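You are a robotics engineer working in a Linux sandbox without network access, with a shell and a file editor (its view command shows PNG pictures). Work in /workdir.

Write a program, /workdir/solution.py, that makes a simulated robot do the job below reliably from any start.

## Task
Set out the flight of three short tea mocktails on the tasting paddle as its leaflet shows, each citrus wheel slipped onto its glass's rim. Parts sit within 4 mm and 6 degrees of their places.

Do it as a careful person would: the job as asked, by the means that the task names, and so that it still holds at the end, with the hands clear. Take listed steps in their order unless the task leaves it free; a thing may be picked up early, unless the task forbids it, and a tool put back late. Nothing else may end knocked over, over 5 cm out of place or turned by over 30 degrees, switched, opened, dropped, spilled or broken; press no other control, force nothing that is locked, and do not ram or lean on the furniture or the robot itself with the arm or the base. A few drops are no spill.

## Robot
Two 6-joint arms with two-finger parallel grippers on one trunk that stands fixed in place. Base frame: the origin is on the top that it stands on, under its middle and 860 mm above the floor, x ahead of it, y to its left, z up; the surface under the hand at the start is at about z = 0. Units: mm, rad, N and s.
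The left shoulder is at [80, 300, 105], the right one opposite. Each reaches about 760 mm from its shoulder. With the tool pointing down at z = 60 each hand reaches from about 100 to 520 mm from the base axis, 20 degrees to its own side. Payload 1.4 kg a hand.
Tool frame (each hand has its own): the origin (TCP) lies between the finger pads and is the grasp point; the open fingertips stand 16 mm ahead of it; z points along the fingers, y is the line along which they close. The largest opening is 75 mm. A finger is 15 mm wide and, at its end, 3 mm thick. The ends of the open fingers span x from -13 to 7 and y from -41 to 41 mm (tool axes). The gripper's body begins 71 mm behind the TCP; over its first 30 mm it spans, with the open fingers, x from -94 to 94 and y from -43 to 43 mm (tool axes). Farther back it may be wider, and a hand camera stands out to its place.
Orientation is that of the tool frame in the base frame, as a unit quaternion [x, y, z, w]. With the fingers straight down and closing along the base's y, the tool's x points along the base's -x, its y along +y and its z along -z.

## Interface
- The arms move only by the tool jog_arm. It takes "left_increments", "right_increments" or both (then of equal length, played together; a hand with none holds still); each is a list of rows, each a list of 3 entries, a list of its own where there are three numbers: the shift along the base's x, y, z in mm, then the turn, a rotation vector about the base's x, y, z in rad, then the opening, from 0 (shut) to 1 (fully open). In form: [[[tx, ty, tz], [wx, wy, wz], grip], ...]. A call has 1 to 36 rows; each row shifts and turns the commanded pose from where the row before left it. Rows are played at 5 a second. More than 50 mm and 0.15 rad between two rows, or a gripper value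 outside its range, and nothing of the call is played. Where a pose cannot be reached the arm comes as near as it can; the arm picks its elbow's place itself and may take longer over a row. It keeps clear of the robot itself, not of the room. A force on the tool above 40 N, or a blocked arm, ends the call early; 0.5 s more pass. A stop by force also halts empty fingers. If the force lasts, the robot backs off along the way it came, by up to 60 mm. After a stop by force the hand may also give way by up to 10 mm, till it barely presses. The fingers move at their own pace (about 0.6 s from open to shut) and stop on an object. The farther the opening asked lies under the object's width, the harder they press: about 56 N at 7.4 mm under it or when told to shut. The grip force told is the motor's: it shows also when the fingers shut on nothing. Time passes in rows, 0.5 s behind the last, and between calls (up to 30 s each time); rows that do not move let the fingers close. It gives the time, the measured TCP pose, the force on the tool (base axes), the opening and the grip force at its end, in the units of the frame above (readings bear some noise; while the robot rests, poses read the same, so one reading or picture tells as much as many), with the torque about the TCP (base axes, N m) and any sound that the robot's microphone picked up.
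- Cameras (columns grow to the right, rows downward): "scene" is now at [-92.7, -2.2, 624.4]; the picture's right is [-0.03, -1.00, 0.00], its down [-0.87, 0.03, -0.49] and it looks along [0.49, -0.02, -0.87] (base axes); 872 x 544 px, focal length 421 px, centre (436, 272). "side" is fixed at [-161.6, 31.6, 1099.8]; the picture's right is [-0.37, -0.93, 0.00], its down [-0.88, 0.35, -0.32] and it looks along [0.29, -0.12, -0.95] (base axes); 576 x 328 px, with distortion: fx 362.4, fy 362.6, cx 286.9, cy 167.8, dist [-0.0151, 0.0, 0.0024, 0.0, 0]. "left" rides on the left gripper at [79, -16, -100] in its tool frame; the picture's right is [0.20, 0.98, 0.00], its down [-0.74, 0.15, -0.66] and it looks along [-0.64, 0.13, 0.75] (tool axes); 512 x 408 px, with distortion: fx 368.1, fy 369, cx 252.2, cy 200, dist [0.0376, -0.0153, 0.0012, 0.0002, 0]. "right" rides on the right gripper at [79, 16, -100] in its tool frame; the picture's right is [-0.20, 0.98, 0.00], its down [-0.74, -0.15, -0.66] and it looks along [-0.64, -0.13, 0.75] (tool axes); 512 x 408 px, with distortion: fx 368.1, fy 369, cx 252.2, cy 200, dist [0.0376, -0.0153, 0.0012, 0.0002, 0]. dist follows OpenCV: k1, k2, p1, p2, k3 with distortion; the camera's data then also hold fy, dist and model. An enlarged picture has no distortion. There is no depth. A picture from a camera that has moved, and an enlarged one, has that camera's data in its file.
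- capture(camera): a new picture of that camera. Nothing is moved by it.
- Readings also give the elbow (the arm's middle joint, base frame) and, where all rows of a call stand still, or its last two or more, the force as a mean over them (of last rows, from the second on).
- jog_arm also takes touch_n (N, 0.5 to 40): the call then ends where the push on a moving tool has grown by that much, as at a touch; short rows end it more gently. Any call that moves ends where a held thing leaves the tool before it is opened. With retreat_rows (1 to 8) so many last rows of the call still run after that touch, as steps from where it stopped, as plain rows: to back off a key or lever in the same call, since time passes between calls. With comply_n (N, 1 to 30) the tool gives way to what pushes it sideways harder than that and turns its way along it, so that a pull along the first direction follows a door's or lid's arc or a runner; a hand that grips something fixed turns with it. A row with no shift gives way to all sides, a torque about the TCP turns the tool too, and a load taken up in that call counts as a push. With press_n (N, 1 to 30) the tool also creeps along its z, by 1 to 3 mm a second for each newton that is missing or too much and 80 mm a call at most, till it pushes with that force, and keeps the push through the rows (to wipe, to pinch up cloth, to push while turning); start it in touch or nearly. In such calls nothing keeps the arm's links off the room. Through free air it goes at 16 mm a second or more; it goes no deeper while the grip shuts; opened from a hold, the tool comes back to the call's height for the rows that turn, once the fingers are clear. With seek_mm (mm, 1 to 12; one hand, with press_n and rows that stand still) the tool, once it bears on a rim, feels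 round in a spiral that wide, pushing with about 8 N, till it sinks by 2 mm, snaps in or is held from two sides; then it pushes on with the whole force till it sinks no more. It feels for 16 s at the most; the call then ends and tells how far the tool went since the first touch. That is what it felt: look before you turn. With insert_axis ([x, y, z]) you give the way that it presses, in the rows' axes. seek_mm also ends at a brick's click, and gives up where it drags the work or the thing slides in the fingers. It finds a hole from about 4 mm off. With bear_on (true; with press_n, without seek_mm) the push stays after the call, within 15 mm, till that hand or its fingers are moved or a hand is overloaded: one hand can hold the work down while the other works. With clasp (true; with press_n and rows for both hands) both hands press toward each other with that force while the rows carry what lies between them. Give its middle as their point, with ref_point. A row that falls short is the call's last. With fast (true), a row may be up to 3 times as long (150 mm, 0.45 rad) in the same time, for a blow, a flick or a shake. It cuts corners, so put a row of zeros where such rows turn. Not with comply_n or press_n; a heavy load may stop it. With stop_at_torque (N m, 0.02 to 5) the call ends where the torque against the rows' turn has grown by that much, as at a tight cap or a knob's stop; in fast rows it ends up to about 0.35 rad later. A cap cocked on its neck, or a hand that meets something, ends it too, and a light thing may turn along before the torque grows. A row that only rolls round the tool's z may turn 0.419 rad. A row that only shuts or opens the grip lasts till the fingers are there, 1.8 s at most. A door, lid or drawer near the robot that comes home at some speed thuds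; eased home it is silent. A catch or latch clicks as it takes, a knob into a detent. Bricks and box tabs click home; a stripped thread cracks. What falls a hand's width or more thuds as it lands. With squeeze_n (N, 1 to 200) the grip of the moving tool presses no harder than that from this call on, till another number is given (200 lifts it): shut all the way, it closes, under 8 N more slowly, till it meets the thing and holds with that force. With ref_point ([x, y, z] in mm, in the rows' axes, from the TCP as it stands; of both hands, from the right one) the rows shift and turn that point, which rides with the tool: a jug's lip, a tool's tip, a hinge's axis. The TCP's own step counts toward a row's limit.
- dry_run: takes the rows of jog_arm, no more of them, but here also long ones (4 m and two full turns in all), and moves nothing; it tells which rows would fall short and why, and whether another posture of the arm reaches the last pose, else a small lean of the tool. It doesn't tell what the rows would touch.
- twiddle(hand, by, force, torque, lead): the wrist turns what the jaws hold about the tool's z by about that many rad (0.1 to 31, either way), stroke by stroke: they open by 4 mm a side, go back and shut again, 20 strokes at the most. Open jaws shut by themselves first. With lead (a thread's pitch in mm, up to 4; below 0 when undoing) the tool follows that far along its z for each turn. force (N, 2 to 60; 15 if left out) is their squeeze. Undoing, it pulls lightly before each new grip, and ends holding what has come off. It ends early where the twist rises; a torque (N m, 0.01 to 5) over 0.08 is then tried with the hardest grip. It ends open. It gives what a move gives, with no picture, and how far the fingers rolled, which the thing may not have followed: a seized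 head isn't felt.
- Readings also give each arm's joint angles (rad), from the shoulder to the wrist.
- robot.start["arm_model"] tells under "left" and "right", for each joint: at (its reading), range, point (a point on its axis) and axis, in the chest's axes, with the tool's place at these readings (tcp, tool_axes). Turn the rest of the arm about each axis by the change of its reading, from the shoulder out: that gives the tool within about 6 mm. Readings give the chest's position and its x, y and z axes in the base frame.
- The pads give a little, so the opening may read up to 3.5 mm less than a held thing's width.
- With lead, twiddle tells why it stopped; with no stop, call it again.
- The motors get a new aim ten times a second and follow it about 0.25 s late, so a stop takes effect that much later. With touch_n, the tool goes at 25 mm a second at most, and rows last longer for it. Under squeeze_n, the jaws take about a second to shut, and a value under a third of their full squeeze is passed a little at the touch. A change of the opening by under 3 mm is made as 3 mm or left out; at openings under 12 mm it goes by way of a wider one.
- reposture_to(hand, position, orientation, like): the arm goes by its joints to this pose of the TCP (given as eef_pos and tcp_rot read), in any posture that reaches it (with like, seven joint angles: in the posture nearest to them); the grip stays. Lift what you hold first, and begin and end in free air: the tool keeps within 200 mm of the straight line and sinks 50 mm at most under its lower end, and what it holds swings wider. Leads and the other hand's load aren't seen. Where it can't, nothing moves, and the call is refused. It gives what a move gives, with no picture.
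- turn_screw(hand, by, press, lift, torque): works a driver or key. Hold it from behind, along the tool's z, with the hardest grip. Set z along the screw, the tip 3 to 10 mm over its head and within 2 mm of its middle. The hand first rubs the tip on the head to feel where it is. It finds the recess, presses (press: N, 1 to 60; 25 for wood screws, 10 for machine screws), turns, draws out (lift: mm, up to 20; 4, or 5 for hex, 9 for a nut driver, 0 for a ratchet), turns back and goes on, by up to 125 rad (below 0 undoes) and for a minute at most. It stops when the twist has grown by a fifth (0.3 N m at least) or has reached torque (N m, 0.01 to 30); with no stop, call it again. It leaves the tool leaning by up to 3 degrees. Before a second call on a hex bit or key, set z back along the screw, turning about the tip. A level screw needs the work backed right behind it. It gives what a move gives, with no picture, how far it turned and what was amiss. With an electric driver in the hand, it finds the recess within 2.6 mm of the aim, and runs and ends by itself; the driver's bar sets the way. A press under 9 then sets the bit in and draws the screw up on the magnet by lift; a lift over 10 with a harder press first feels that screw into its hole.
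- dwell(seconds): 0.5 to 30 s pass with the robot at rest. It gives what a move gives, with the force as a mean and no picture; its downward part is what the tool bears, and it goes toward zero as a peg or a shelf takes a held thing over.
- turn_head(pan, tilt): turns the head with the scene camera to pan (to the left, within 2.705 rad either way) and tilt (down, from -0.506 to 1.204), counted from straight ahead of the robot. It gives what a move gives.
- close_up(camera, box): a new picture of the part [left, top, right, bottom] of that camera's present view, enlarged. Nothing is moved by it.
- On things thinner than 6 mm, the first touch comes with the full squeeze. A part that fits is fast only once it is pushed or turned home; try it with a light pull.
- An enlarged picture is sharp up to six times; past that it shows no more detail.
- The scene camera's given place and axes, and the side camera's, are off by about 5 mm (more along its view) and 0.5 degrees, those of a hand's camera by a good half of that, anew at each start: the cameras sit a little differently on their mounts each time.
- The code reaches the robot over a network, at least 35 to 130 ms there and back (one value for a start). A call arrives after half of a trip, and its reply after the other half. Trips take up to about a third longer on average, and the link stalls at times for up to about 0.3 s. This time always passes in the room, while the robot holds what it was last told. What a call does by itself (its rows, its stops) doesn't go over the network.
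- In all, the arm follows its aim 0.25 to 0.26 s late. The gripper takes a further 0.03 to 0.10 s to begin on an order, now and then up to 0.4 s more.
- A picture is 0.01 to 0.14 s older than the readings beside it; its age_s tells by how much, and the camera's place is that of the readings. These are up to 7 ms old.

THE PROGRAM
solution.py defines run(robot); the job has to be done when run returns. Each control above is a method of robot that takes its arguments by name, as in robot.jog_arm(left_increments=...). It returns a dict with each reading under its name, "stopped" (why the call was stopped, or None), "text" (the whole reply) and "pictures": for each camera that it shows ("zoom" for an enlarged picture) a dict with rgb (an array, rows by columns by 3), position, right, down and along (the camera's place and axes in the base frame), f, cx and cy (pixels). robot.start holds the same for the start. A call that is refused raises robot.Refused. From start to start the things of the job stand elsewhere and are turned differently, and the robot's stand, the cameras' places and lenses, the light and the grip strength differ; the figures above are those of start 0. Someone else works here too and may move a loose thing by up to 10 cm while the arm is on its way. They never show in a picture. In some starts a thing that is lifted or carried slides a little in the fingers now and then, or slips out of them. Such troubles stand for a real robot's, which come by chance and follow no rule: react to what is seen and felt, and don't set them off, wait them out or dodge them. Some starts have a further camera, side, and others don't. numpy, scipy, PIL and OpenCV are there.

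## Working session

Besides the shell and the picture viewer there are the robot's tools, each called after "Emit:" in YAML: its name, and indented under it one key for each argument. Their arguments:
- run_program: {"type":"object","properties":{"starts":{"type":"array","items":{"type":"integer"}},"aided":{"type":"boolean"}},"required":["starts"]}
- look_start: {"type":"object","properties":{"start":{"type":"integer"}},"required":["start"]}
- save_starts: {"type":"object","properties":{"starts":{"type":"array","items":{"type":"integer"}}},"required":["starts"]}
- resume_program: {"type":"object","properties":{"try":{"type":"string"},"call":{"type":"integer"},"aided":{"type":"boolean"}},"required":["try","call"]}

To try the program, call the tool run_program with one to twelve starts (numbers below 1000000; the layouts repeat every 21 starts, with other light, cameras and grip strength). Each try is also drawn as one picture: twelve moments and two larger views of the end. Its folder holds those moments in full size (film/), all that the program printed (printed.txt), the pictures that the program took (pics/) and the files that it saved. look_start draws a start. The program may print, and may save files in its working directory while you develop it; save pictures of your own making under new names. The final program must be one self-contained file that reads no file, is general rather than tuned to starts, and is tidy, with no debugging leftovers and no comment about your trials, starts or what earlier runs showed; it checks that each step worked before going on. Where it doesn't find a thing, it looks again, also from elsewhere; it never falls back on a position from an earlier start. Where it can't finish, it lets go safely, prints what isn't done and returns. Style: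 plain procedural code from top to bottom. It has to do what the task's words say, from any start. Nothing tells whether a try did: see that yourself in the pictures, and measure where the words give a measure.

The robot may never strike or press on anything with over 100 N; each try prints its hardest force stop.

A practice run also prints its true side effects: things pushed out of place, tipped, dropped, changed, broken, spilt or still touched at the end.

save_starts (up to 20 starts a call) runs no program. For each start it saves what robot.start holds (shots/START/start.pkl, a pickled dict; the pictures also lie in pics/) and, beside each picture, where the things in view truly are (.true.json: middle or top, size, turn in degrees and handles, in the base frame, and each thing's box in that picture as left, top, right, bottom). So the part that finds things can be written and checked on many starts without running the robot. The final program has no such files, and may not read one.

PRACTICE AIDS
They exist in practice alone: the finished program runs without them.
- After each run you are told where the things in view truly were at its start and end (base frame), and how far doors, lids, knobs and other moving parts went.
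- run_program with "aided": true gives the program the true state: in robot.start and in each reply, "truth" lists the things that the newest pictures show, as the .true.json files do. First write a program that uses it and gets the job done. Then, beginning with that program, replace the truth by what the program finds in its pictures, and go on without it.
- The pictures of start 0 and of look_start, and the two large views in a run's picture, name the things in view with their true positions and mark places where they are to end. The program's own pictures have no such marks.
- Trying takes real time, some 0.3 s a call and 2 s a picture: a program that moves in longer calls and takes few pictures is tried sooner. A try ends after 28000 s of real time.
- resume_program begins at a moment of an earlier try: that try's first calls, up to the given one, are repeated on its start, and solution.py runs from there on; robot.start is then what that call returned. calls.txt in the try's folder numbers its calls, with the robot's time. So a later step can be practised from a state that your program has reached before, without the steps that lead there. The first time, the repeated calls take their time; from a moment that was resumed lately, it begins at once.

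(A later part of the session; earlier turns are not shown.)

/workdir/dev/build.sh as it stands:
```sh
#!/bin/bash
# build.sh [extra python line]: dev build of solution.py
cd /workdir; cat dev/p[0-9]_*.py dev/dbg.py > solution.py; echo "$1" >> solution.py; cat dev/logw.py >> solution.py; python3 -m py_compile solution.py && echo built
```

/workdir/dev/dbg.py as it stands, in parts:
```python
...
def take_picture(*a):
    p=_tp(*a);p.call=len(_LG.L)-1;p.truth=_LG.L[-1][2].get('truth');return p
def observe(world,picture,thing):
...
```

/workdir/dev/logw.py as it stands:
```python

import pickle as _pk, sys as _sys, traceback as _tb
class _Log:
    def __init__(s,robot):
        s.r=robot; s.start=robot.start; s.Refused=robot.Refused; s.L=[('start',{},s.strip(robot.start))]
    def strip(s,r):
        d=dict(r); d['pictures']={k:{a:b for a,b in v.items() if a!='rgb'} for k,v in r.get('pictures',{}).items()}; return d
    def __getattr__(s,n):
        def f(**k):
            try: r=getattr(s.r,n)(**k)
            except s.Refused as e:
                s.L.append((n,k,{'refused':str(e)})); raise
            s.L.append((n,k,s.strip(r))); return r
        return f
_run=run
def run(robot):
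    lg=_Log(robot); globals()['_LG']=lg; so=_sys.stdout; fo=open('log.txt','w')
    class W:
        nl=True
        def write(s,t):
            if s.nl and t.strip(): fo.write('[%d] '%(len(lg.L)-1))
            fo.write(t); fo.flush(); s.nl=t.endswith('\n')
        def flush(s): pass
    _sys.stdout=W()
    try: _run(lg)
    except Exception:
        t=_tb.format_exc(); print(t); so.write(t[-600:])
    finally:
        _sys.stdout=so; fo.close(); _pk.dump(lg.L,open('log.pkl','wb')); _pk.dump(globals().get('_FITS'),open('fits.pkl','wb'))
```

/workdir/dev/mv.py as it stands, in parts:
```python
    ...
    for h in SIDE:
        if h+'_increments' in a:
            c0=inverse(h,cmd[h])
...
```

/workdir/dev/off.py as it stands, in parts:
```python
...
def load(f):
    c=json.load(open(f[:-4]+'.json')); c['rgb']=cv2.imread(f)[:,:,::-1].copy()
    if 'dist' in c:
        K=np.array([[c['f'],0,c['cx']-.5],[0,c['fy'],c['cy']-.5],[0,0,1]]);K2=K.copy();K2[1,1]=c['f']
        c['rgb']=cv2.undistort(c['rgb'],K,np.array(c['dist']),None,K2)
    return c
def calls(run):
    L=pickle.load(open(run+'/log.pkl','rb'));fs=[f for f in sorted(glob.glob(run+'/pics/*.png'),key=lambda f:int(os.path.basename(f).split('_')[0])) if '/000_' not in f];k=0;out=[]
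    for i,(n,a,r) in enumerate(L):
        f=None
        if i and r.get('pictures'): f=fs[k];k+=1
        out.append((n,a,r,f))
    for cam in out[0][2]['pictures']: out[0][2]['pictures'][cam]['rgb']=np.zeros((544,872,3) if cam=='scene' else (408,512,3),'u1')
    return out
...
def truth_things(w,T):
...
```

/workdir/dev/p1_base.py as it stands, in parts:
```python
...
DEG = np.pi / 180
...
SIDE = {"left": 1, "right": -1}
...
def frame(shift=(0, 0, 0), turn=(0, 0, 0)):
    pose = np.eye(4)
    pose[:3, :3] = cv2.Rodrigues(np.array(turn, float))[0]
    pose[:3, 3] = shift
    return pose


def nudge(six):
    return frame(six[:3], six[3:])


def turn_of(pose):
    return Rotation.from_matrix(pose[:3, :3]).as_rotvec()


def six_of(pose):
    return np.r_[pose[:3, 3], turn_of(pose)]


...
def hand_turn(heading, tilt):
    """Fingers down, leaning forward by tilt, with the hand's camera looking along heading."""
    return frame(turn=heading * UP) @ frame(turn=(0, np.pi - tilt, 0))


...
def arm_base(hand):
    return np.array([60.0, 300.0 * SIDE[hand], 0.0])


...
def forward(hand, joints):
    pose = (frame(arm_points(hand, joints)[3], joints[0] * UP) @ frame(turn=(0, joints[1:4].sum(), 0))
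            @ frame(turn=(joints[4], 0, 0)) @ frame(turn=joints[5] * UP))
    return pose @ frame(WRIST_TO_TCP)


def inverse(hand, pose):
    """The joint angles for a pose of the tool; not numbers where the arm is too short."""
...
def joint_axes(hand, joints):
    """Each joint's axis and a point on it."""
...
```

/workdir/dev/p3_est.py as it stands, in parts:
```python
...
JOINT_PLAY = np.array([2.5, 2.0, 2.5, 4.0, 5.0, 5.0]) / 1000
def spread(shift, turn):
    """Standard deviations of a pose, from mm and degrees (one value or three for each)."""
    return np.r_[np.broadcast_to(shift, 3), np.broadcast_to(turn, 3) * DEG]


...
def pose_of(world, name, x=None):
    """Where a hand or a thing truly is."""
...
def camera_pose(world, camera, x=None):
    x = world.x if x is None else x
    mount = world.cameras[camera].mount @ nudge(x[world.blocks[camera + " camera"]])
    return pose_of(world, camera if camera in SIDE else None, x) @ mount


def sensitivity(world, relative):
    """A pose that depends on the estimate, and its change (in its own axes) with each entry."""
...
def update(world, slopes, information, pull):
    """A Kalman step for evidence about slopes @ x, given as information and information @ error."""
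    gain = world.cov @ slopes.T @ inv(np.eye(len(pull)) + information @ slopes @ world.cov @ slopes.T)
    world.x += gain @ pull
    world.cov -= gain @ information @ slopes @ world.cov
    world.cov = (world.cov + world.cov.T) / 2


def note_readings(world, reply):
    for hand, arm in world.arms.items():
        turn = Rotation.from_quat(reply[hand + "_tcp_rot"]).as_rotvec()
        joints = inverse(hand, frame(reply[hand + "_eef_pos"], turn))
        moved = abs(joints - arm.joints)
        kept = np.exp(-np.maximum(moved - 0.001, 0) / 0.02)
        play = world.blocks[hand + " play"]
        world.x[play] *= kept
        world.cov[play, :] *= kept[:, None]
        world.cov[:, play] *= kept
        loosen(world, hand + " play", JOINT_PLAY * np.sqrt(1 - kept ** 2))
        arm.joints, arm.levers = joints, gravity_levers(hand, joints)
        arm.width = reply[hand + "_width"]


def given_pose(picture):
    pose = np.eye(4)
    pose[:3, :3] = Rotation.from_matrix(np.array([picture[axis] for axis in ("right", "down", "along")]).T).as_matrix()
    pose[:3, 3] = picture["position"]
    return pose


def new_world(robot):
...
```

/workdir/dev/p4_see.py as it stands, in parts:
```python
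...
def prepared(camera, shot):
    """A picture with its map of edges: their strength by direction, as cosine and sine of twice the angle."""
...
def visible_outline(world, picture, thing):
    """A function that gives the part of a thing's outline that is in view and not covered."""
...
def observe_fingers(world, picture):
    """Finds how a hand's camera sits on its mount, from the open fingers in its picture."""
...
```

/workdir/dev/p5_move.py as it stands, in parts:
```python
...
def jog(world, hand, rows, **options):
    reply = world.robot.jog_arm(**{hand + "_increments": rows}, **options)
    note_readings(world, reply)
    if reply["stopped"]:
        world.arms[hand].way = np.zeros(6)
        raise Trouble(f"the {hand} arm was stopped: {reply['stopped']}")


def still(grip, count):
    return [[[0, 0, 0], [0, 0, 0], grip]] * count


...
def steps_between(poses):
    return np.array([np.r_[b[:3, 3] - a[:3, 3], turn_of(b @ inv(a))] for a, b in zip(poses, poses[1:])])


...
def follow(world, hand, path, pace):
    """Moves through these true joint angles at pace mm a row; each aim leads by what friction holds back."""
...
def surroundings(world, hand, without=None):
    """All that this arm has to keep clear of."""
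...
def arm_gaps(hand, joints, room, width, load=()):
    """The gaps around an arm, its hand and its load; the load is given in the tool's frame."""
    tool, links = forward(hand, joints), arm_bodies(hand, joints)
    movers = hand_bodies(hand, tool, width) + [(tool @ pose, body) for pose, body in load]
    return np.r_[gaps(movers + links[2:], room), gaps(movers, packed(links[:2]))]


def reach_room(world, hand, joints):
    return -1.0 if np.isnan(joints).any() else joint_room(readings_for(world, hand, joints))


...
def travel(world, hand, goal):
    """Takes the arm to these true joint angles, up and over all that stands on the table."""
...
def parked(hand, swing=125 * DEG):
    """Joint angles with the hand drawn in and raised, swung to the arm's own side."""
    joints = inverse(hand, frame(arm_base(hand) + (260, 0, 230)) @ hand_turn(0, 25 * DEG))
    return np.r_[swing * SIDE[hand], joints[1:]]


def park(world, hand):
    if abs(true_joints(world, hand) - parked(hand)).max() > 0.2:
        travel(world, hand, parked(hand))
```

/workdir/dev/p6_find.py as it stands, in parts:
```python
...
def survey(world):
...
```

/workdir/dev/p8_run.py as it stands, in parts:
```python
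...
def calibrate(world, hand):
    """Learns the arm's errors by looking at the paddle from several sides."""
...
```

View /workdir/tmp/a.png

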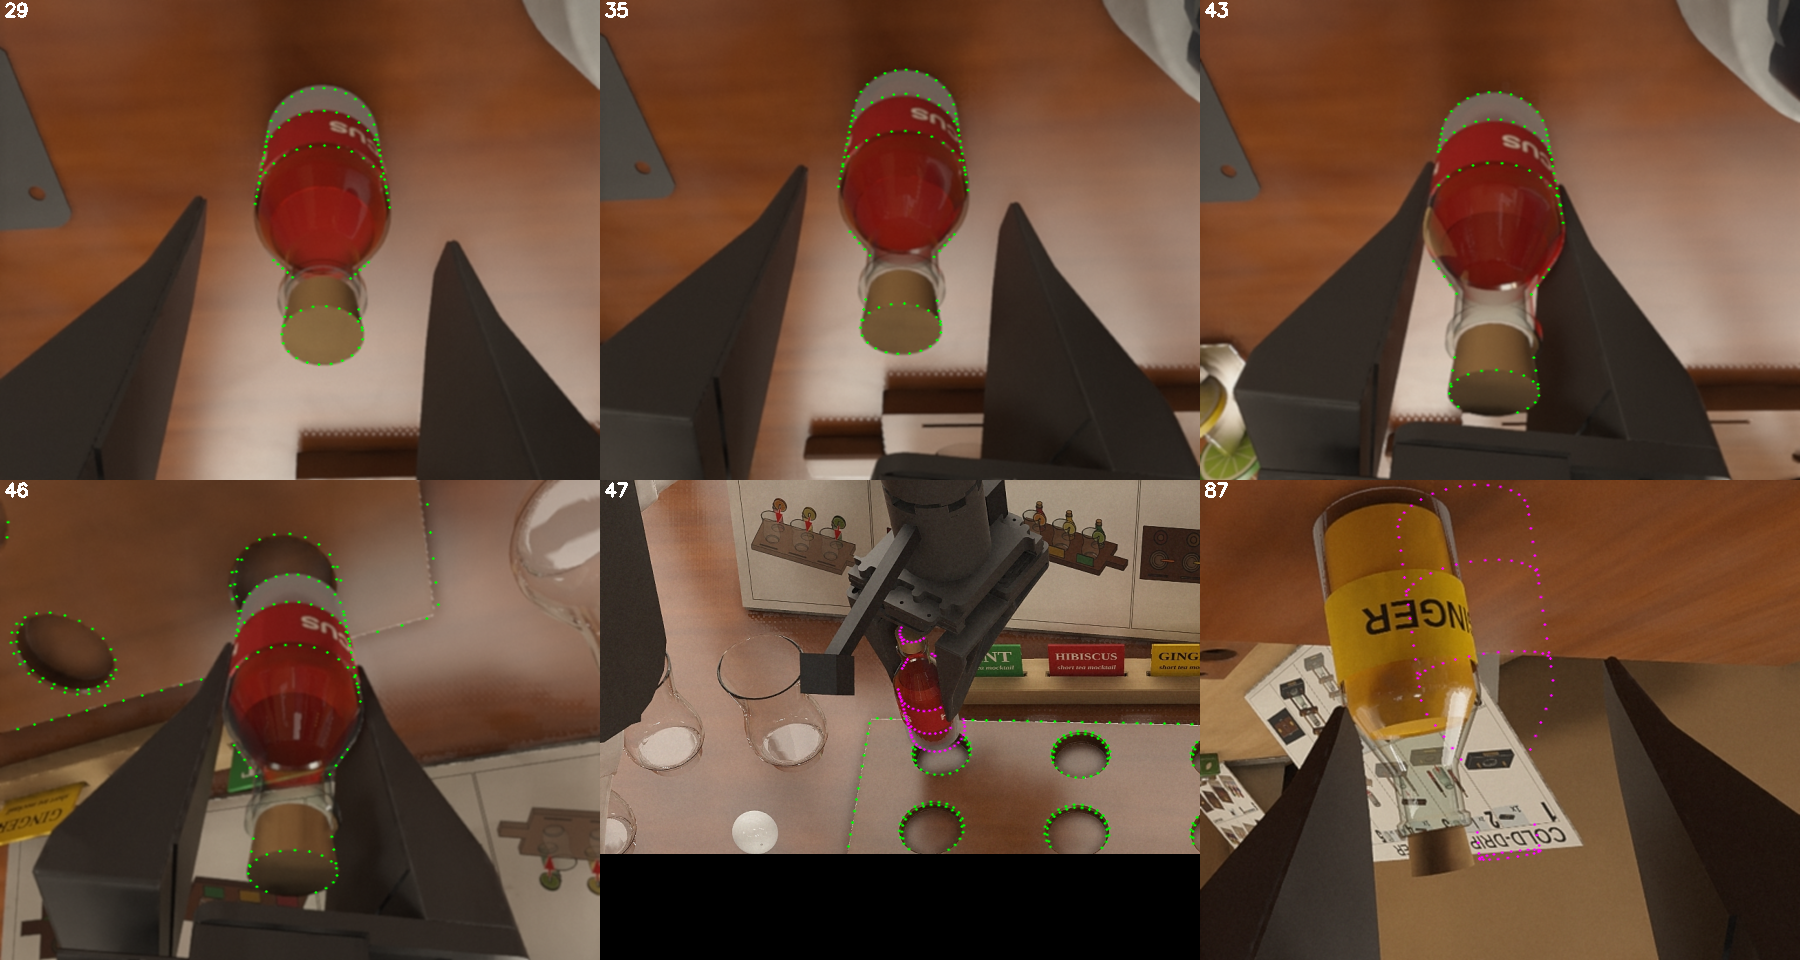

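```bash
cd /workdir; cat > tmp/q.py <<'E'
exec(open('/workdir/dev/off.py').read())
L=pickle.load(open('runs/008_start0/log.pkl','rb'));np.set_printoptions(precision=1)
P=lambda r,h:frame(r[h+'_eef_pos'],Rotation.from_quat(r[h+'_tcp_rot']).as_rotvec())
D={h:[] for h in SIDE}
for i,(n,a,r) in enumerate(L):
    if 'left_eef_pos' not in r: continue
    for h in SIDE:
        j=np.array(r[h+'_joint angles'])[[0,1,3,4,5,6]];q=inverse(h,P(r,h));D[h].append(np.r_[j,q])
    if 48<=i<=66: print(i,r['t'],r['left_joint angles'],r['right_joint angles'],r['right_eef_pos'],r['right_tcp_rot'])
for h in SIDE:
    d=np.array(D[h])
    for k in range(6):
        A=np.c_[d[:,k],np.ones(len(d))];c=np.linalg.lstsq(A,d[:,6+k],rcond=None)[0];print(h,k,c.round(4).tolist(),round(1000*np.std(A@c-d[:,6+k]),2),end='; ')
    print()
print(L[0][2]['arm_model']['left']); print(L[52][2]['text'])
E
python3 tmp/q.py
```

```text
48 159.5 [0.51, 0.586, 0.0, 1.307, 1.262, 1.559, -0.051] [-2.161, -0.229, 0.0, 1.583, 1.274, 1.56, 0.007] [-86.2, -522.5, 242.6] [0.854, 0.454, -0.221, 0.125]
49 160.7 [0.504, 0.583, 0.0, 1.288, 1.271, 1.574, -0.049] [-2.161, -0.229, 0.0, 1.583, 1.274, 1.56, 0.007] [-86.3, -522.5, 242.6] [0.854, 0.454, -0.221, 0.125]
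50 162.0 [0.511, 0.586, 0.0, 1.3, 1.272, 1.576, -0.049] [-2.161, -0.229, 0.0, 1.583, 1.274, 1.56, 0.007] [-86.2, -522.5, 242.6] [0.854, 0.454, -0.221, 0.125]
51 163.3 [0.506, 0.588, 0.0, 1.278, 1.274, 1.576, -0.049] [-2.161, -0.229, 0.0, 1.583, 1.274, 1.56, 0.007] [-86.2, -522.5, 242.6] [0.854, 0.454, -0.221, 0.125]
52 164.5 [0.51, 0.586, 0.0, 1.3, 1.272, 1.576, -0.049] [-2.161, -0.229, 0.0, 1.583, 1.274, 1.56, 0.007] [-86.2, -522.5, 242.6] [0.854, 0.454, -0.221, 0.125]
55 166.6 [0.511, 0.586, 0.0, 1.283, 1.274, 1.576, -0.047] [-2.161, -0.229, 0.0, 1.583, 1.274, 1.56, 0.007] [-86.2, -522.4, 242.6] [0.854, 0.454, -0.221, 0.125]
56 168.1 [0.513, 0.586, 0.0, 1.306, 1.274, 1.578, -0.045] [-2.161, -0.229, 0.0, 1.583, 1.274, 1.56, 0.007] [-86.2, -522.4, 242.6] [0.854, 0.454, -0.221, 0.125]
57 169.6 [0.506, 0.588, 0.0, 1.288, 1.272, 1.576, -0.047] [-2.161, -0.229, 0.0, 1.583, 1.274, 1.56, 0.007] [-86.2, -522.4, 242.6] [0.854, 0.454, -0.221, 0.125]
58 170.9 [0.513, 0.586, 0.0, 1.293, 1.274, 1.578, -0.045] [-2.161, -0.229, 0.0, 1.583, 1.274, 1.56, 0.007] [-86.2, -522.4, 242.6] [0.854, 0.454, -0.221, 0.125]
59 172.1 [0.504, 0.588, 0.0, 1.286, 1.274, 1.576, -0.047] [-2.161, -0.229, 0.0, 1.583, 1.274, 1.56, 0.007] [-86.2, -522.4, 242.6] [0.854, 0.454, -0.221, 0.125]
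62 174.2 [0.511, 0.586, 0.0, 1.299, 1.274, 1.576, -0.045] [-2.161, -0.229, 0.0, 1.583, 1.274, 1.56, 0.007] [-86.2, -522.4, 242.6] [0.854, 0.454, -0.221, 0.125]
63 175.5 [0.506, 0.585, 0.0, 1.29, 1.274, 1.578, -0.045] [-2.161, -0.229, 0.0, 1.583, 1.274, 1.56, 0.007] [-86.2, -522.4, 242.6] [0.854, 0.454, -0.221, 0.125]
64 176.8 [0.51, 0.586, 0.0, 1.299, 1.274, 1.578, -0.047] [-2.161, -0.229, 0.0, 1.583, 1.274, 1.56, 0.007] [-86.1, -522.4, 242.6] [0.854, 0.454, -0.221, 0.125]
65 178.0 [0.506, 0.585, 0.0, 1.281, 1.276, 1.578, -0.045] [-2.161, -0.229, 0.0, 1.583, 1.274, 1.56, 0.007] [-86.1, -522.4, 242.6] [0.854, 0.454, -0.221, 0.125]
66 179.3 [0.513, 0.586, 0.0, 1.302, 1.274, 1.578, -0.045] [-2.161, -0.229, 0.0, 1.583, 1.274, 1.56, 0.007] [-86.1, -522.4, 242.6] [0.854, 0.454, -0.221, 0.125]
left 0 [-0.9999, 0.0003] 0.64; left 1 [1.0012, 0.0004] 1.02; left 2 [1.0025, -0.0049] 1.53; left 3 [0.9978, 0.0032] 1.3; left 4 [-1.0059, 1.5802] 1.02; left 5 [-0.9995, 0.0004] 1.23; 
right 0 [0.9999, 0.0006] 0.6; right 1 [0.9994, 0.0008] 0.78; right 2 [1.0007, -0.0028] 0.97; right 3 [0.9993, 0.0012] 1.22; right 4 [0.9996, -1.5699] 0.75; right 5 [1.0004, 0.0001] 0.82; 
{'at': [0.00471, 0.43302, 0.0, 1.28753, 1.41354, 1.56277, 0.01379], 'range': [[-2.58309, 3.01942], [-1.53589, 2.05949], [0.0, 0.0], [0.03491, 3.05433], [-1.53589, 1.53589], [0.03491, 3.10669], [-2.05949, 2.05949]], 'point': [[60.0, 300.0, -40.9], [80.0, 299.9, 0.0], [80.0, 299.9, 0.0], [190.8, 299.4, 239.7], [442.0, 298.2, 262.4], [482.0, 298.0, 188.7], [442.8, 297.9, 153.1]], 'axis': [[0.0, 0.0, -1.0], [0.0047, 1.0, 0.0], [0.0, 0.0, 0.0], [0.0047, 1.0, 0.0], [0.0047, 1.0, 0.0], [1.0, -0.0047, 0.0074], [-0.0073, 0.008, 0.9999]], 'slides': [False, False, False, False, False, False, False], 'tcp': [399.8, 296.5, 21.8], 'tool_axes':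 [[-0.9999, -0.0091, -0.0073], [-0.009, 0.9999, -0.008], [0.0073, -0.008, -0.9999]]}
t: 164.5
left_eef_pos: [384.1, 122.6, 66.3]
left_tcp_rot: [0.275, 0.961, 0.004, -0.008]
left_ft_force: [4.2, -1.4, 0.4]
left_mean force: [3.26, -1.48, 0.38]
left_torque: [0.0, 0.03, -0.03]
left_width: 36.9
left_grasp_force: 26.3
left_joint angles: [0.51, 0.586, 0.0, 1.3, 1.272, 1.576, -0.049]
left_elbow: [205.0, 218.9, 325.0]
right_eef_pos: [-86.2, -522.5, 242.6]
right_tcp_rot: [0.854, 0.454, -0.221, 0.125]
right_ft_force: [-1.0, 0.0, -0.1]
right_mean force: [-0.17, -0.24, -0.38]
right_torque: [-0.02, 0.06, -0.04]
right_width: 75.0
right_grasp_force: 0.1
right_joint angles: [-2.161, -0.229, 0.0, 1.583, 1.274, 1.56, 0.007]
right_elbow: [82.0, -267.1, 362.1]
left joints allow a turn about the tool's z of: [2.094, -2.094]
chest position: [-0.0, 0.1, 105.1]
chest axes: [[1.0, 0.0, 0.0], [0.0, 1.0, 0.0], [0.0, 0.0, 1.0]]
head pan, tilt: [-0.002, 1.072]
```

```bash
cd /workdir; python3 - <<'E'
s=open('dev/p3_est.py').read()
s=s.replace('''def note_readings(world, reply):
    for hand, arm in world.arms.items():
        turn = Rotation.from_quat(reply[hand + "_tcp_rot"]).as_rotvec()
        joints = inverse(hand, frame(reply[hand + "_eef_pos"], turn))
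''','''def read_joints(hand, reply):
    """The joint readings in this program's signs, sharpened by the finer reading of the tool's place."""
    swing, shoulder, _, elbow, pitch, yaw, roll = reply[hand + "_joint angles"]
    joints = np.array([-SIDE[hand] * swing, shoulder, elbow, pitch, SIDE[hand] * (np.pi / 2 - yaw), -SIDE[hand] * roll])
    place, (axes, origins) = forward(hand, joints)[:3, 3], joint_axes(hand, joints)
    effects = np.cross(axes, place - origins)
    return joints + effects @ np.linalg.solve(effects.T @ effects + 150 ** 2 * np.eye(3), reply[hand + "_eef_pos"] - place)


def note_readings(world, reply):
    for hand, arm in world.arms.items():
        joints = read_joints(hand, reply)
''')
open('dev/p3_est.py','w').write(s)
E
cat > dev/e5.py <<'E'
def run(robot):
    world=new_world(robot);survey(world);rng=np.random.default_rng(5);pad=world.things['paddle'];mid=pose_of(world,'paddle')[:3,3]
    for hand in SIDE:
        calibrate(world,hand);room=surroundings(world,hand);n=0
        while n<22:
            az=rng.uniform(-80,50)*DEG*SIDE[hand];r=rng.uniform(150,560);p=arm_base(hand)+[r*np.cos(az),r*np.sin(az),rng.uniform(130,260)]
            d=mid-p;tilt=np.arctan2(norm(d[:2]),-d[2])-rng.uniform(15,40)*DEG
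            T=frame(p)@hand_turn(np.arctan2(d[1],d[0])+rng.uniform(-.3,.3),tilt)@frame(turn=(rng.uniform(-.3,.3),0,0));q=inverse(hand,T)
            if norm(d)>420 or reach_room(world,hand,q)<.05 or arm_gaps(hand,q,room,75).min()<29: continue
            travel(world,hand,q);take_picture(world,hand);n+=1
        # friction
        q=inverse(hand,frame(arm_base(hand)+(330,-200*SIDE[hand],150))@hand_turn(-.5*SIDE[hand],25*DEG));travel(world,hand,q);print('FRICTION',hand)
        def step(dq,rows=1,hold=2):
            global qq
            P=[forward(hand,qq+dq*k/rows) for k in range(rows+1)];qq=qq+dq
            jog(world,hand,[[s[:3].tolist(),s[3:].tolist(),1.] for s in steps_between(P)]+still(1.,hold))
        globals()['qq']=world.arms[hand].joints.copy()
        if hand=='left':
            for sg in(1,-1,1):
                for k in range(14): step(np.ones(6)*.002*sg)
            for k in range(16): step(rng.choice([-1,1],6)*.02,rows=10)
        else:
            for k in range(16):
                d=rng.uniform(-.01,.01,6);step(d,hold=0)
                prev=0;rows=[];P=[forward(hand,qq+np.array([.5,1,1,1,1,1])*a*.001) for a in(0,14,14,-12,-12,10,10,-8,-8,6,6,-4,-4,2,2,0)]
                jog(world,hand,[[s[:3].tolist(),s[3:].tolist(),1.] for s in steps_between(P)]+still(1.,2))
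        park(world,hand)
E
dev/build.sh "$(cat dev/e5.py)"
```

```text
built
```

Emit:
run_program:
  starts: [0,9]
  aided: true

```text
start 0: the program ran to its end; ended at 442 s after 205 calls; force stops 0; side effects: none; picture: runs/009_start0/film.png
truly, at the start (base frame, mm): tasting paddle middle [332.0, -9.0, 9.0], turned -92.0 degrees; small tulip glass middle [400.0, 229.0, 45.0], turned -12.0 degrees; ice ball middle [319.0, 243.0, 15.0], turned 102.0 degrees; orange wheel middle [335.0, -280.0, 27.0], turned -88.0 degrees; red mocktail flask middle [66.0, -104.0, 49.0], turned 22.0 degrees; red name card middle [460.0, 15.0, 26.0], turned -90.0 degrees; small tulip glass middle [317.0, 351.0, 45.0], turned -83.0 degrees; ice ball middle [382.0, 454.0, 15.0], turned -25.0 degrees; lemon wheel middle [219.0, -285.0, 27.0], turned -88.0 degrees; yellow mocktail flask middle [268.0, -449.0, 49.0], turned 3.0 degrees; yellow name card middle [459.0, -61.0, 26.0], turned -90.0 degrees; small tulip glass middle [398.0, 318.0, 45.0], turned -80.0 degrees; ice ball middle [107.0, 103.0, 15.0], turned 100.0 degrees; lime wheel middle [277.0, -283.0, 27.0], turned -88.0 degrees; green mocktail flask middle [446.0, -297.0, 49.0], turned 177.0 degrees; green name card middle [460.0, 91.0, 26.0], turned -90.0 degrees
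truly, at the end (base frame, mm): tasting paddle middle [332.0, -9.0, 9.0], turned -92.0 degrees; small tulip glass middle [400.0, 229.0, 45.0], turned -12.0 degrees; ice ball middle [319.0, 243.0, 15.0], turned 102.0 degrees; orange wheel middle [335.0, -280.0, 27.0], turned -88.0 degrees; red mocktail flask middle [66.0, -104.0, 49.0], turned 22.0 degrees; red name card middle [460.0, 15.0, 26.0], turned -90.0 degrees; small tulip glass middle [317.0, 351.0, 45.0], turned -83.0 degrees; ice ball middle [382.0, 454.0, 15.0], turned -25.0 degrees; lemon wheel middle [219.0, -285.0, 27.0], turned -88.0 degrees; yellow mocktail flask middle [268.0, -449.0, 49.0], turned 3.0 degrees; yellow name card middle [459.0, -61.0, 26.0], turned -90.0 degrees; small tulip glass middle [398.0, 318.0, 45.0], turned -80.0 degrees; ice ball middle [107.0, 103.0, 15.0], turned 100.0 degrees; lime wheel middle [277.0, -283.0, 27.0], turned -88.0 degrees; green mocktail flask middle [446.0, -297.0, 49.0], turned 177.0 degrees; green name card middle [460.0, 91.0, 26.0], turned -90.0 degrees

start 9: the program ran to its end; ended at 431 s after 204 calls; force stops 0; side effects: none; picture: runs/009_start9/film.png
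truly, at the start (base frame, mm): tasting paddle middle [272.0, -112.0, 9.0], turned -97.0 degrees; small tulip glass middle [303.0, 145.0, 45.0], turned -171.0 degrees; ice ball middle [377.0, 147.0, 15.0], turned 147.0 degrees; orange wheel middle [383.0, -352.0, 27.0], turned -87.0 degrees; red mocktail flask middle [168.0, -499.0, 49.0], turned -95.0 degrees; red name card middle [431.0, -23.0, 26.0], turned -88.0 degrees; small tulip glass middle [296.0, 299.0, 45.0], turned 90.0 degrees; ice ball middle [136.0, -100.0, 15.0], turned -14.0 degrees; lemon wheel middle [267.0, -358.0, 27.0], turned -87.0 degrees; yellow mocktail flask middle [444.0, -484.0, 49.0], turned 144.0 degrees; yellow name card middle [434.0, -99.0, 26.0], turned -88.0 degrees; small tulip glass middle [398.0, 259.0, 45.0], turned 130.0 degrees; ice ball middle [132.0, 187.0, 15.0], turned -129.0 degrees; lime wheel middle [325.0, -355.0, 27.0], turned -87.0 degrees; green mocktail flask middle [301.0, -441.0, 49.0], turned -9.0 degrees; green name card middle [429.0, 53.0, 26.0], turned -88.0 degrees
truly, at the end (base frame, mm): tasting paddle middle [272.0, -112.0, 9.0], turned -97.0 degrees; small tulip glass middle [303.0, 145.0, 45.0], turned -171.0 degrees; ice ball middle [377.0, 147.0, 15.0], turned 147.0 degrees; orange wheel middle [383.0, -352.0, 27.0], turned -87.0 degrees; red mocktail flask middle [168.0, -499.0, 49.0], turned -95.0 degrees; red name card middle [431.0, -23.0, 26.0], turned -88.0 degrees; small tulip glass middle [296.0, 299.0, 45.0], turned 90.0 degrees; ice ball middle [136.0, -100.0, 15.0], turned -14.0 degrees; lemon wheel middle [267.0, -358.0, 27.0], turned -87.0 degrees; yellow mocktail flask middle [444.0, -484.0, 49.0], turned 144.0 degrees; yellow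 name card middle [434.0, -99.0, 26.0], turned -88.0 degrees; small tulip glass middle [398.0, 259.0, 45.0], turned 130.0 degrees; ice ball middle [132.0, 187.0, 15.0], turned -129.0 degrees; lime wheel middle [325.0, -355.0, 27.0], turned -87.0 degrees; green mocktail flask middle [301.0, -441.0, 49.0], turned -9.0 degrees; green name card middle [429.0, 53.0, 26.0], turned -88.0 degrees
```

```bash
cd /workdir; export OMP_NUM_THREADS=1 OPENBLAS_NUM_THREADS=1; cat > tmp/fr.py <<'E'
exec(open('/workdir/dev/off.py').read())
np.set_printoptions(precision=1)
P=lambda r,h:frame(r[h+'_eef_pos'],Rotation.from_quat(r[h+'_tcp_rot']).as_rotvec())
for st in(0,9):
  L=pickle.load(open(f'runs/009_start{st}/log.pkl','rb'));marks=[int(l[1:l.index(']')]) for l in open(f'runs/009_start{st}/log.txt') if 'FRICTION' in l]
  for h,m in zip(SIDE,marks):
    q0=read_joints(h,L[m][2]);C=forward(h,q0);R=[]
    for n,a,r in L[m+1:m+1+(58 if h=='left' else 32)]:
        for s,t,g in a[h+'_increments']: C=frame(C[:3,3]+s,t)@frame(turn=turn_of(C))
        R.append(np.r_[inverse(h,C)-q0,read_joints(h,r)-q0]*1000)
    R=np.array(R)
    if h=='left':
        for k in range(6): print(st,'j%d'%(k+1),' '.join('%.1f'%v for v in R[:42,6+k]))
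        sg=np.sign(np.diff(R[41:,:6],axis=0));lag=R[42:,:6]-R[42:,6:]
        for k in range(6): print(' slow big j%d + %.1f sd %.1f  - %.1f sd %.1f'%(k+1,lag[sg[:,k]>0,k].mean(),lag[sg[:,k]>0,k].std(),lag[sg[:,k]<0,k].mean(),lag[sg[:,k]<0,k].std()),end=';')
        print()
    else:
        lag=R[:,:6]-R[:,6:];print('no dither sd',lag[::2].std(0),'dither sd',lag[1::2].std(0),lag[1::2].mean(0))
E
python3 tmp/fr.py
cat > tmp/cal.py <<'E'
exec(open('dev/off.py').read())
_fo=fit_outline
def fit_outline(*a):
    global last; last=_fo(*a); return last
OUT=[]
for run in('009_start0','009_start9'):
    C=calls('runs/'+run);w=new_world(Record(start=C[0][2]));n=0
    for nm,a,r,f in C[1:]:
        if 'left_eef_pos' in r: note_readings(w,r)
        if not f: continue
        c=load(f);cam=a['camera'];pic=prepared(cam,c)
        if nm=='capture': w.cameras[cam].mount=given_pose(c);truth_things(w,r['truth']);continue
        if cam=='scene':
            for th in w.things.values(): observe(w,pic,th)
            continue
        observe_fingers(w,pic) if len([o for o in OUT if o[:2]==(run,cam)])<3 else 0
        pad=w.things['paddle'];rel=inv(camera_pose(w,cam))@pose_of(w,'paddle')
        rel,sl=sensitivity(w,lambda x: inv(camera_pose(w,cam,x))@pose_of(w,'paddle',x));cov=sl@w.cov@sl.T
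        Ad=np.block([[rel[:3,:3].T,np.cross(inv(rel)[:3,3],rel[:3,:3]).T],[np.zeros((3,3)),rel[:3,:3].T]])
        f=fit_outline(w,pic,visible_outline(w,pic,pad),.15,rel,cov+Ad@np.diag(spread(5,1.2)**2)@Ad.T)
        if f is None: continue
        tool=pose_of(w,'paddle')@inv(rel@nudge(f.change))@inv(w.cameras[cam].mount@nudge(w.x[w.blocks[cam+' camera']]))
        pred=pose_of(w,cam);e=six_of(inv(pred)@tool)/spread(1,1)
        if f.support>.18:
            OUT.append((run,cam,w.arms[cam].joints.copy(),w.arms[cam].levers.copy(),rel@nudge(f.change),f.information,pose_of(w,'paddle'),w.cameras[cam].mount,w.x[w.blocks[cam+' camera']].copy()))
            update(w,sl,f.information,f.pull)
        if run[-1]=='0' and cam=='right': print(cam[0],w.arms[cam].joints,'%.2f %d'%(f.support,f.count),e,'chi %.0f'%(f.change@inv(cov+inv(f.information))@f.change))
    for h in SIDE: print(h,w.x[w.blocks[h+' zero']]/DEG,1000*w.x[w.blocks[h+' sag']],w.x[w.blocks[h+' camera']]/spread(1,1))
pickle.dump(OUT,open('tmp/cal.pkl','wb'))
E
python3 tmp/cal.py
```

```text
0 j1 -1.0 1.3 4.3 7.7 8.5 11.3 15.3 16.0 17.7 17.6 22.5 24.0 26.4 26.6 24.8 23.8 22.5 18.7 17.6 15.7 12.7 11.9 9.0 7.9 9.6 6.6 3.0 -2.4 -2.2 1.3 3.0 8.4 10.3 10.6 12.8 17.4 15.8 18.6 18.9 24.9 25.8 29.2
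0 j2 -1.5 -0.5 1.7 1.2 4.2 4.4 7.9 7.3 11.8 12.2 14.2 13.8 14.7 21.9 21.2 22.6 21.5 20.7 19.0 18.9 11.0 10.3 11.0 10.3 10.4 6.1 3.0 1.2 0.1 1.4 2.0 3.4 3.3 3.2 3.1 7.5 7.2 12.6 11.8 12.5 18.8 19.0
0 j3 5.2 6.5 12.1 17.0 17.5 20.3 21.3 25.8 27.9 28.3 31.0 40.4 39.7 34.8 35.7 25.8 25.9 23.5 21.9 18.4 24.7 19.0 12.5 7.9 7.1 8.1 7.8 8.5 12.1 12.2 15.8 15.5 19.2 22.4 27.8 27.8 30.6 29.7 32.7 33.3 32.6 35.5
0 j4 -5.1 -5.2 -5.4 -5.1 -5.3 -5.3 -5.3 -5.4 -1.9 -1.8 -0.2 -1.4 -0.7 6.9 8.5 8.4 8.5 8.7 8.9 8.5 4.0 3.8 3.8 3.7 3.9 -1.4 -5.3 -6.6 -10.0 -10.1 -9.8 -9.8 -10.0 -9.8 -10.3 -7.5 -7.5 -1.7 -2.1 -2.1 3.8 5.5
0 j5 -1.6 -1.7 -1.3 0.5 0.2 0.7 2.3 2.0 2.1 2.2 7.2 9.4 12.7 12.2 12.1 12.5 12.2 11.6 11.2 11.1 9.6 5.5 5.9 4.5 5.6 4.2 0.4 -6.4 -6.5 -4.7 -4.6 -2.7 -2.7 -2.8 -1.5 4.2 4.1 4.6 4.5 11.0 11.5 16.3
0 j6 1.9 1.9 1.8 1.9 1.9 1.8 1.9 2.0 4.0 4.0 3.9 3.9 13.8 14.0 14.0 13.9 13.9 13.8 14.0 13.0 12.9 12.9 12.8 12.9 12.8 11.0 -0.1 -1.2 -1.1 -1.1 -0.1 -0.1 -0.1 -0.0 -0.1 -0.1 2.0 1.8 1.9 6.0 13.9 13.9
 slow big j1 + 2.0 sd 1.8  - 1.0 sd 1.5; slow big j2 + 9.0 sd 1.4  - 0.4 sd 2.6; slow big j3 + -9.3 sd 3.1  - -7.0 sd 2.8; slow big j4 + 23.2 sd 4.3  - 8.8 sd 3.5; slow big j5 + 15.9 sd 0.9  - 2.4 sd 2.5; slow big j6 + 15.9 sd 1.4  - -1.6 sd 2.9;
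no dither sd [2.  3.3 3.2 5.8 4.6 4.8] dither sd [1.2 1.3 3.1 1.8 1.6 1.6] [-1.3 -4.1  0.7  7.2 -8.1 -7.4]
9 j1 1.5 4.8 7.6 10.0 12.6 12.6 14.9 18.0 18.6 20.4 21.8 27.8 27.3 30.3 31.4 28.3 26.0 22.6 21.0 19.9 17.5 14.5 14.2 12.9 12.0 7.4 6.7 6.0 7.0 10.8 8.7 9.3 12.6 15.9 14.5 15.0 18.3 20.0 24.5 26.1 30.3 31.9
9 j2 -1.0 4.2 4.6 3.4 7.3 13.2 12.2 11.1 12.5 16.9 17.4 22.2 21.6 21.5 24.3 24.2 24.0 22.5 23.9 23.1 14.5 14.9 10.9 10.7 6.7 6.6 7.4 6.8 4.9 5.4 4.5 5.6 5.6 5.9 12.1 11.6 15.7 14.8 22.4 22.3 24.3 24.8
9 j3 5.0 1.3 2.2 12.9 8.3 5.8 13.4 20.1 19.7 15.2 17.4 20.5 27.0 31.7 24.6 24.2 19.0 19.2 10.6 10.9 17.3 12.5 12.8 6.0 10.7 3.4 -2.7 -3.6 0.9 3.3 8.8 8.4 12.1 15.4 12.1 16.2 14.6 20.4 17.0 24.4 26.0 31.4
9 j4 -2.3 -2.2 -1.6 -2.0 -2.3 3.4 3.6 3.7 5.7 15.6 15.5 15.7 15.3 15.0 17.8 17.5 17.3 17.2 18.7 17.4 13.6 13.6 9.6 8.8 1.5 1.4 1.7 1.2 1.4 1.4 1.1 1.3 1.1 1.1 1.3 1.4 6.4 6.6 12.1 12.5 14.2 14.2
9 j5 2.2 8.7 8.7 8.6 13.7 13.7 15.6 18.6 20.3 21.3 20.7 30.1 28.3 29.9 31.4 29.9 30.0 28.2 28.0 24.6 22.8 20.8 20.9 20.6 19.0 15.8 12.1 11.6 12.0 14.1 14.1 13.9 15.8 18.0 17.8 17.6 18.5 18.6 20.8 23.0 29.9 31.6
9 j6 0.9 1.1 1.1 1.1 3.1 3.1 5.1 7.1 8.2 11.9 14.1 17.0 20.9 21.0 21.2 19.0 19.0 19.0 19.0 19.1 15.1 14.1 14.0 12.1 12.0 7.0 7.0 3.1 3.0 5.0 3.0 3.0 5.1 5.0 5.1 5.1 8.1 12.1 15.1 17.0 21.0 21.1
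 slow big j1 + 0.8 sd 3.0  - -1.2 sd 1.8; slow big j2 + -0.1 sd 0.3  - -2.1 sd 4.2; slow big j3 + -5.1 sd 8.6  - -3.5 sd 5.6; slow big j4 + 17.1 sd 2.9  - 1.0 sd 6.2; slow big j5 + 1.0 sd 2.1  - -9.1 sd 2.6; slow big j6 + 12.5 sd 2.7  - -2.2 sd 2.5;
no dither sd [1.8 3.1 2.3 7.5 5.  6.3] dither sd [1.8 2.3 4.4 2.9 1.2 1.6] [-0.8 -9.3  3.9  7.2  7.7  9.3]
r [ 0.86  0.25  1.43  1.2  -0.02  0.01] 0.33 319 [  9.65 -10.15   7.3    0.38   3.92   1.06] chi 4
r [ 0.88  0.07  1.6   1.24 -0.19 -0.86] 0.38 268 [ 2.1   0.59 -1.07 -0.53  1.01  0.63] chi 5
r [0.89 0.08 1.58 1.23 0.19 0.86] 0.37 188 [-3.93  0.65 -1.36  0.11  0.78  0.19] chi 10
r [ 0.88  0.16  1.42  1.28 -0.16  0.1 ] 0.37 343 [ 0.84  1.22 -1.3   0.23  0.62 -0.12] chi 4
r [-0.21 -0.34  2.08  1.35 -0.67 -1.64] 0.30 419 [-4.42 -0.88  1.05  0.19 -0.47  0.11] chi 8
r [ 1.22 -0.52  2.04  1.08  0.15  0.42] 0.38 371 [ 4.08 -3.13  4.89  0.1   0.91  0.15] chi 14
r [ 0.35 -0.72  2.07  1.1  -0.25 -0.5 ] 0.38 328 [-1.99  1.81  2.09 -0.44 -0.52 -0.13] chi 6
r [-0.05 -0.33  1.94  1.48 -0.67 -1.61] 0.39 424 [-5.26 -1.17  5.41 -0.28  0.01 -0.15] chi 38
r [ 1.07 -0.51  1.89  1.38  0.28  0.18] 0.44 291 [ 1.8  -1.04  1.36  0.07  0.02  0.36] chi 3
r [ 0.19 -0.29  1.69  1.21 -0.29 -1.02] 0.42 329 [-5.33  1.51  1.94 -0.38 -0.5  -0.07] chi 14
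r [ 1.23 -0.45  1.97  1.38  0.26  0.69] 0.43 237 [ 0.2  -3.56  1.73  0.24 -0.03  0.64] chi 11
r [ 0.49  0.26  1.19  1.45 -0.38 -1.63] 0.38 293 [-3.42  0.57  0.19 -0.13 -0.21  0.15] chi 5
r [1.22 0.19 1.44 1.22 0.28 1.63] 0.40 328 [-5.39 -2.49  1.55  0.18 -0.28 -0.05] chi 15
r [ 0.44 -0.37  2.03  1.11 -0.48 -0.95] 0.38 402 [-0.73 -1.38  2.91 -0.27  0.   -0.37] chi 11
r [ 0.47  0.28  1.39  1.44 -0.29 -1.37] 0.42 386 [-2.96 -2.3  -1.96 -0.16 -0.12  0.28] chi 16
r [-0.43 -0.57  2.19  1.3  -0.6  -1.4 ] 0.38 296 [-4.48  0.53  1.5  -0.18 -0.21 -0.06] chi 11
r [ 1.03 -0.63  1.74  1.42  0.19  0.01] 0.38 347 [ 0.34 -0.32  1.77 -0.43 -0.02 -0.13] chi 2
r [ 0.54 -0.19  1.77  1.38 -0.32 -0.86] 0.42 397 [-0.04 -1.34  1.02  0.06 -0.12 -0.05] chi 2
r [ 0.75  0.01  1.36  1.46 -0.   -0.64] 0.41 323 [ 1.03 -0.83 -1.02 -0.17 -0.35 -0.1 ] chi 3
r [ 0.92 -0.41  2.13  0.78  0.02  0.26] 0.36 370 [ 0.84 -3.15  1.63  0.32 -0.15 -0.11] chi 5
r [ 1.01 -0.48  2.05  0.92  0.02  0.21] 0.36 381 [ 1.2  -2.48  1.44 -0.22 -0.04 -0.01] chi 3
r [ 1.6  -0.61  1.93  1.42  0.45  0.72] 0.38 365 [ 2.4  -3.34  2.3   0.26  0.34  0.19] chi 10
r [ 0.81 -0.17  1.88  0.92  0.06 -0.19] 0.39 312 [-0.42 -2.03  0.31 -0.42 -0.24 -0.37] chi 5
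r [ 1.32 -0.84  2.07  1.18  0.09  0.46] 0.40 389 [ 0.59 -3.73 -0.37 -0.07 -0.44  0.49] chi 9
r [-0.04 -0.09  1.71  1.42 -0.5  -1.53] 0.40 411 [-6.01 -0.97  1.57 -0.02 -0.23 -0.22] chi 20
left [-0.58 -0.47  0.23 -0.57 -0.03  0.72] [ 0.    1.13  0.39  5.51 -0.82  0.66] [ 0.53 -1.17  1.44 -0.29  0.43 -0.14]
right [-1.42  2.57 -1.38  3.47 -0.23  0.22] [  0.    -0.78   0.35   7.9  -19.07   0.05] [-2.07  4.37  5.72  0.23 -0.31  0.04]
left [ 1.55  1.77 -0.46  2.42  0.77  2.  ] [ 0.   -0.51  0.49  5.52 -8.95 -0.27] [ 2.39 -1.46  3.89  0.18 -0.   -0.36]
right [-0.59  0.55  0.17  0.89  0.12  1.75] [ 0.   -0.64  0.24  5.96 -2.58 -0.11] [-2.04 -1.59 -3.91  0.22 -0.27  0.09]
```

```bash
cd /workdir; export OMP_NUM_THREADS=1 OPENBLAS_NUM_THREADS=1; cat > tmp/cal2.py <<'E'
exec(open('dev/off.py').read())
from scipy.optimize import least_squares
D=pickle.load(open('tmp/cal.pkl','rb'));np.set_printoptions(precision=1)
B=dict(zero=np.ones(6)*2*DEG,sag=np.array([1e-6,4,4,20,20,20])/1e3,scale=np.ones(6)*.02,sin=np.ones(6)*.02,cos=np.ones(6)*.02,base=spread(3,.5),tool=spread(3,1),pad=spread((1.5,1.5,.1),(.02,.02,.3)),sgn=np.array([1e-6,1,1,1,1,1])*.015,s2=np.ones(6)*.01,c2=np.ones(6)*.01)
for key in sorted({d[:2] for d in D}):
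  S=[d for d in D if d[:2]==key];h=key[1];print(key,len(S))
  for names in ([],['sag'],['sag','scale'],['sag','sin','cos'],['sag','base'],['sag','tool'],['sag','sgn'],['sag','s2','c2'],['sag','base','tool','sin','cos','sgn']):
    names=['zero','pad']+names
    def model(x,d):
        p=dict(zip(names+['cam'],x.reshape(-1,6)));g=lambda n:p[n]*B[n] if n in p else np.zeros(6)
        q=d[2];e=g('zero')+g('sag')*d[3]+g('scale')*(q-[0,0,1.5,1.2,0,0])+g('sin')*np.sin(q)+g('cos')*np.cos(q)+g('sgn')*np.tanh(d[3]/.05)+g('s2')*np.sin(2*q)+g('c2')*np.cos(2*q)
        T=frame(arm_base(h))@nudge(g('base'))@frame(-arm_base(h))@forward(h,q+e)@nudge(g('tool'))@d[7]@nudge(S[-1][8]+p['cam']*spread(.7,.3))
        return six_of(inv(inv(T)@S[0][6]@nudge(g('pad')))@d[4]),T
    W=[]
    for d in S:
        x=np.zeros(6*len(names)+6);J=np.array([(model(x+np.eye(len(x))[k]*1e-3,d)[0]-model(x,d)[0])/1e-3/B['zero'][k] for k in range(6)]).T
        W.append(np.linalg.cholesky(inv(inv(d[5]+np.eye(6)*1e-6)+J@np.diag(JOINT_PLAY**2)@J.T+np.diag(spread(.1,.01)**2))).T)
    f=lambda x:np.concatenate([w@model(x,d)[0] for w,d in zip(W,S)]+[x])
    r=least_squares(f,np.zeros(6*len(names)+6),method='lm',max_nfev=400);p=dict(zip(names,r.x.reshape(-1,6)))
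    print('  %-32s chi %4.0f '%('+'.join(names[2:]),2*r.cost),*[('%s%s'%(n,p[n]*B[n]/(spread(1,1) if n in('base','tool') else 1e-3))) for n in (names[2:] if len(names)<4 else names[3:]) if len(names)<6])
E
time python3 tmp/cal2.py
```

```text
('009_start0', 'left') 25
                                   chi   41 
  sag                              chi   38  sag[ 0.   0.6  0.7  4.7 -1.5  3.3]
  sag+scale                        chi   33  scale[ 0.9 -1.7  0.3 -1.9  2.8 -3.2]
  sag+sin+cos                      chi   32  sin[-0.4 -1.8 -2.4 -2.8  0.9 -3.2] cos[  2.6   2.3   0.4   1.4 -12.    2.9]
  sag+base                         chi   22  base[-0.5 -0.2 -0.8 -0.  -0.7  0. ]
  sag+tool                         chi   36  tool[-0.6  0.  -1.3 -0.1  0.1  0.2]
  sag+sgn                          chi   35  sgn[ 0.   0.9 -0.1 -0.4  1.7 12.3]
  sag+s2+c2                        chi   31  s2[-0.2 -0.3  0.5  1.2 -0.5 -2.4] c2[ 1.3  1.1  1.4  0.7 -6.1  2.6]
  sag+base+tool+sin+cos+sgn        chi   15 
('009_start0', 'right') 25
                                   chi  115 
  sag                              chi  107  sag[  0.    0.2  -0.   13.1 -11.1  -0.5]
  sag+scale                        chi   92  scale[-10.9  -5.8   0.3   8.4   3.9  -3.9]
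  sag+sin+cos                      chi   87  sin[-7.9 -9.5 -3.5 12.8  0.7 -4.6] cos[13.4 14.3  0.5 -3.2 12.6 -5.4]
  sag+base                         chi   81  base[ 6.5  0.6 -2.3 -0.4 -0.3 -0.1]
  sag+tool                         chi  102  tool[-1.1 -0.7  2.1  0.1 -0.2  0.1]
  sag+sgn                          chi  105  sgn[ 0.   1.9 -0.7  6.8  0.7 -2.1]
  sag+s2+c2                        chi   87  s2[-1.6 -6.1 -0.4 -1.9 -0.3  1.1] c2[ 6.9  3.   0.7 -3.9  5.6 -4. ]
  sag+base+tool+sin+cos+sgn        chi   64 
('009_start9', 'left') 25
                                   chi   74 
  sag                              chi   68  sag[ 0.   0.6  1.  11.  -3.3 -1.4]
  sag+scale                        chi   65  scale[-5.3  2.7  3.3  2.1  1.9 -2. ]
  sag+sin+cos                      chi   61  sin[-4.  -1.2 -4.5  7.2  1.  -2.8] cos[-6.5 13.6 -1.9  1.6  0.5  5.5]
  sag+base                         chi   45  base[ 6.8  0.4 -1.5  0.4 -0.5  0.1]
  sag+tool                         chi   64  tool[-1.5  0.6 -0.1 -0.2 -0.   0.2]
  sag+sgn                          chi   65  sgn[ 0.   2.3  0.5  6.1  1.  -6.4]
  sag+s2+c2                        chi   62  s2[ 1.  -2.8 -0.6  0.3  0.2 -0.1] c2[-2.9  4.2  1.9 -1.  -1.7  2.5]
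  sag+base+tool+sin+cos+sgn        chi   38 
('009_start9', 'right') 25
                                   chi   50 
  sag                              chi   48  sag[ 0.   0.1  0.2  8.6  2.5 -0.2]
  sag+scale                        chi   46  scale[-4.8 -0.3 -2.8  0.9 -1.2 -0.8]
  sag+sin+cos                      chi   45  sin[-6.6 -0.1 -0.8  5.2 -1.6 -0.3] cos[-0.  -0.9  3.3  0.8  7.2 -1.8]
  sag+base                         chi   42  base[ 4.2 -1.1 -0.6 -0.1 -0.2 -0. ]
  sag+tool                         chi   47  tool[-0.4 -0.1  0.1  0.  -0.   0.4]
  sag+sgn                          chi   47  sgn[ 0.  -0.1  1.4  1.5  2.1 -1. ]
  sag+s2+c2                        chi   44  s2[-2.7 -0.4  1.9  1.3 -1.3  0.7] c2[ 2.8 -0.8  0.  -2.4  4.5 -2. ]
  sag+base+tool+sin+cos+sgn        chi   36 
real	0m58.727s
user	0m58.535s
sys	0m0.108s
```

```bash
cd /workdir; cat > dev/e6.py <<'E'
def run(robot):
    world=new_world(robot);hand='right'
    follow(world,hand,[parked(hand,0),inverse(hand,frame(arm_base(hand)+(330,200,160))@hand_turn(.5,25*DEG))],25.)
    def seq(name,f,n=10):
        P=[]
        for k in range(n): r=f(k);P.append(r[hand+'_eef_pos'])
        P=np.array(P);print(name,*[' '.join('%.1f'%v for v in c)+' |' for c in (P-P[0]).T])
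    J=lambda rows,**k:robot.jog_arm(right_increments=rows,**k)
    mv=lambda d,n=1:[[[v/n for v in d],[0,0,0],1.]]*n
    seq('dwell',lambda k:robot.dwell(seconds=.5))
    seq('still',lambda k:J(still(1.,2)))
    seq('tiny',lambda k:J(mv((.01,0,0))))
    seq('x.5 h0',lambda k:J(mv((.5,0,0))),12)
    seq('x-.5 h4',lambda k:J(mv((-.5,0,0))+still(1.,4)),12)
    seq('z-.5 h0',lambda k:J(mv((0,0,-.5))),12)
    seq('z-1 slow',lambda k:J(mv((0,0,-1),5)),12)
    seq('z+2 fast',lambda k:J(mv((0,0,2))),12)
    seq('z-2 touch',lambda k:J(mv((0,0,-2),2),touch_n=30),12)
    seq('updown',lambda k:J(mv((0,0,8),2)+mv((0,0,-8),4)),10)
    seq('updown slow',lambda k:J(mv((0,0,8),2)+mv((0,0,-8),16)),10)
    seq('dwell',lambda k:robot.dwell(seconds=.5))
    seq('y.5 h0',lambda k:J(mv((0,.5,0))),12)
E
dev/build.sh "$(cat dev/e6.py)"
```

```text
built
```

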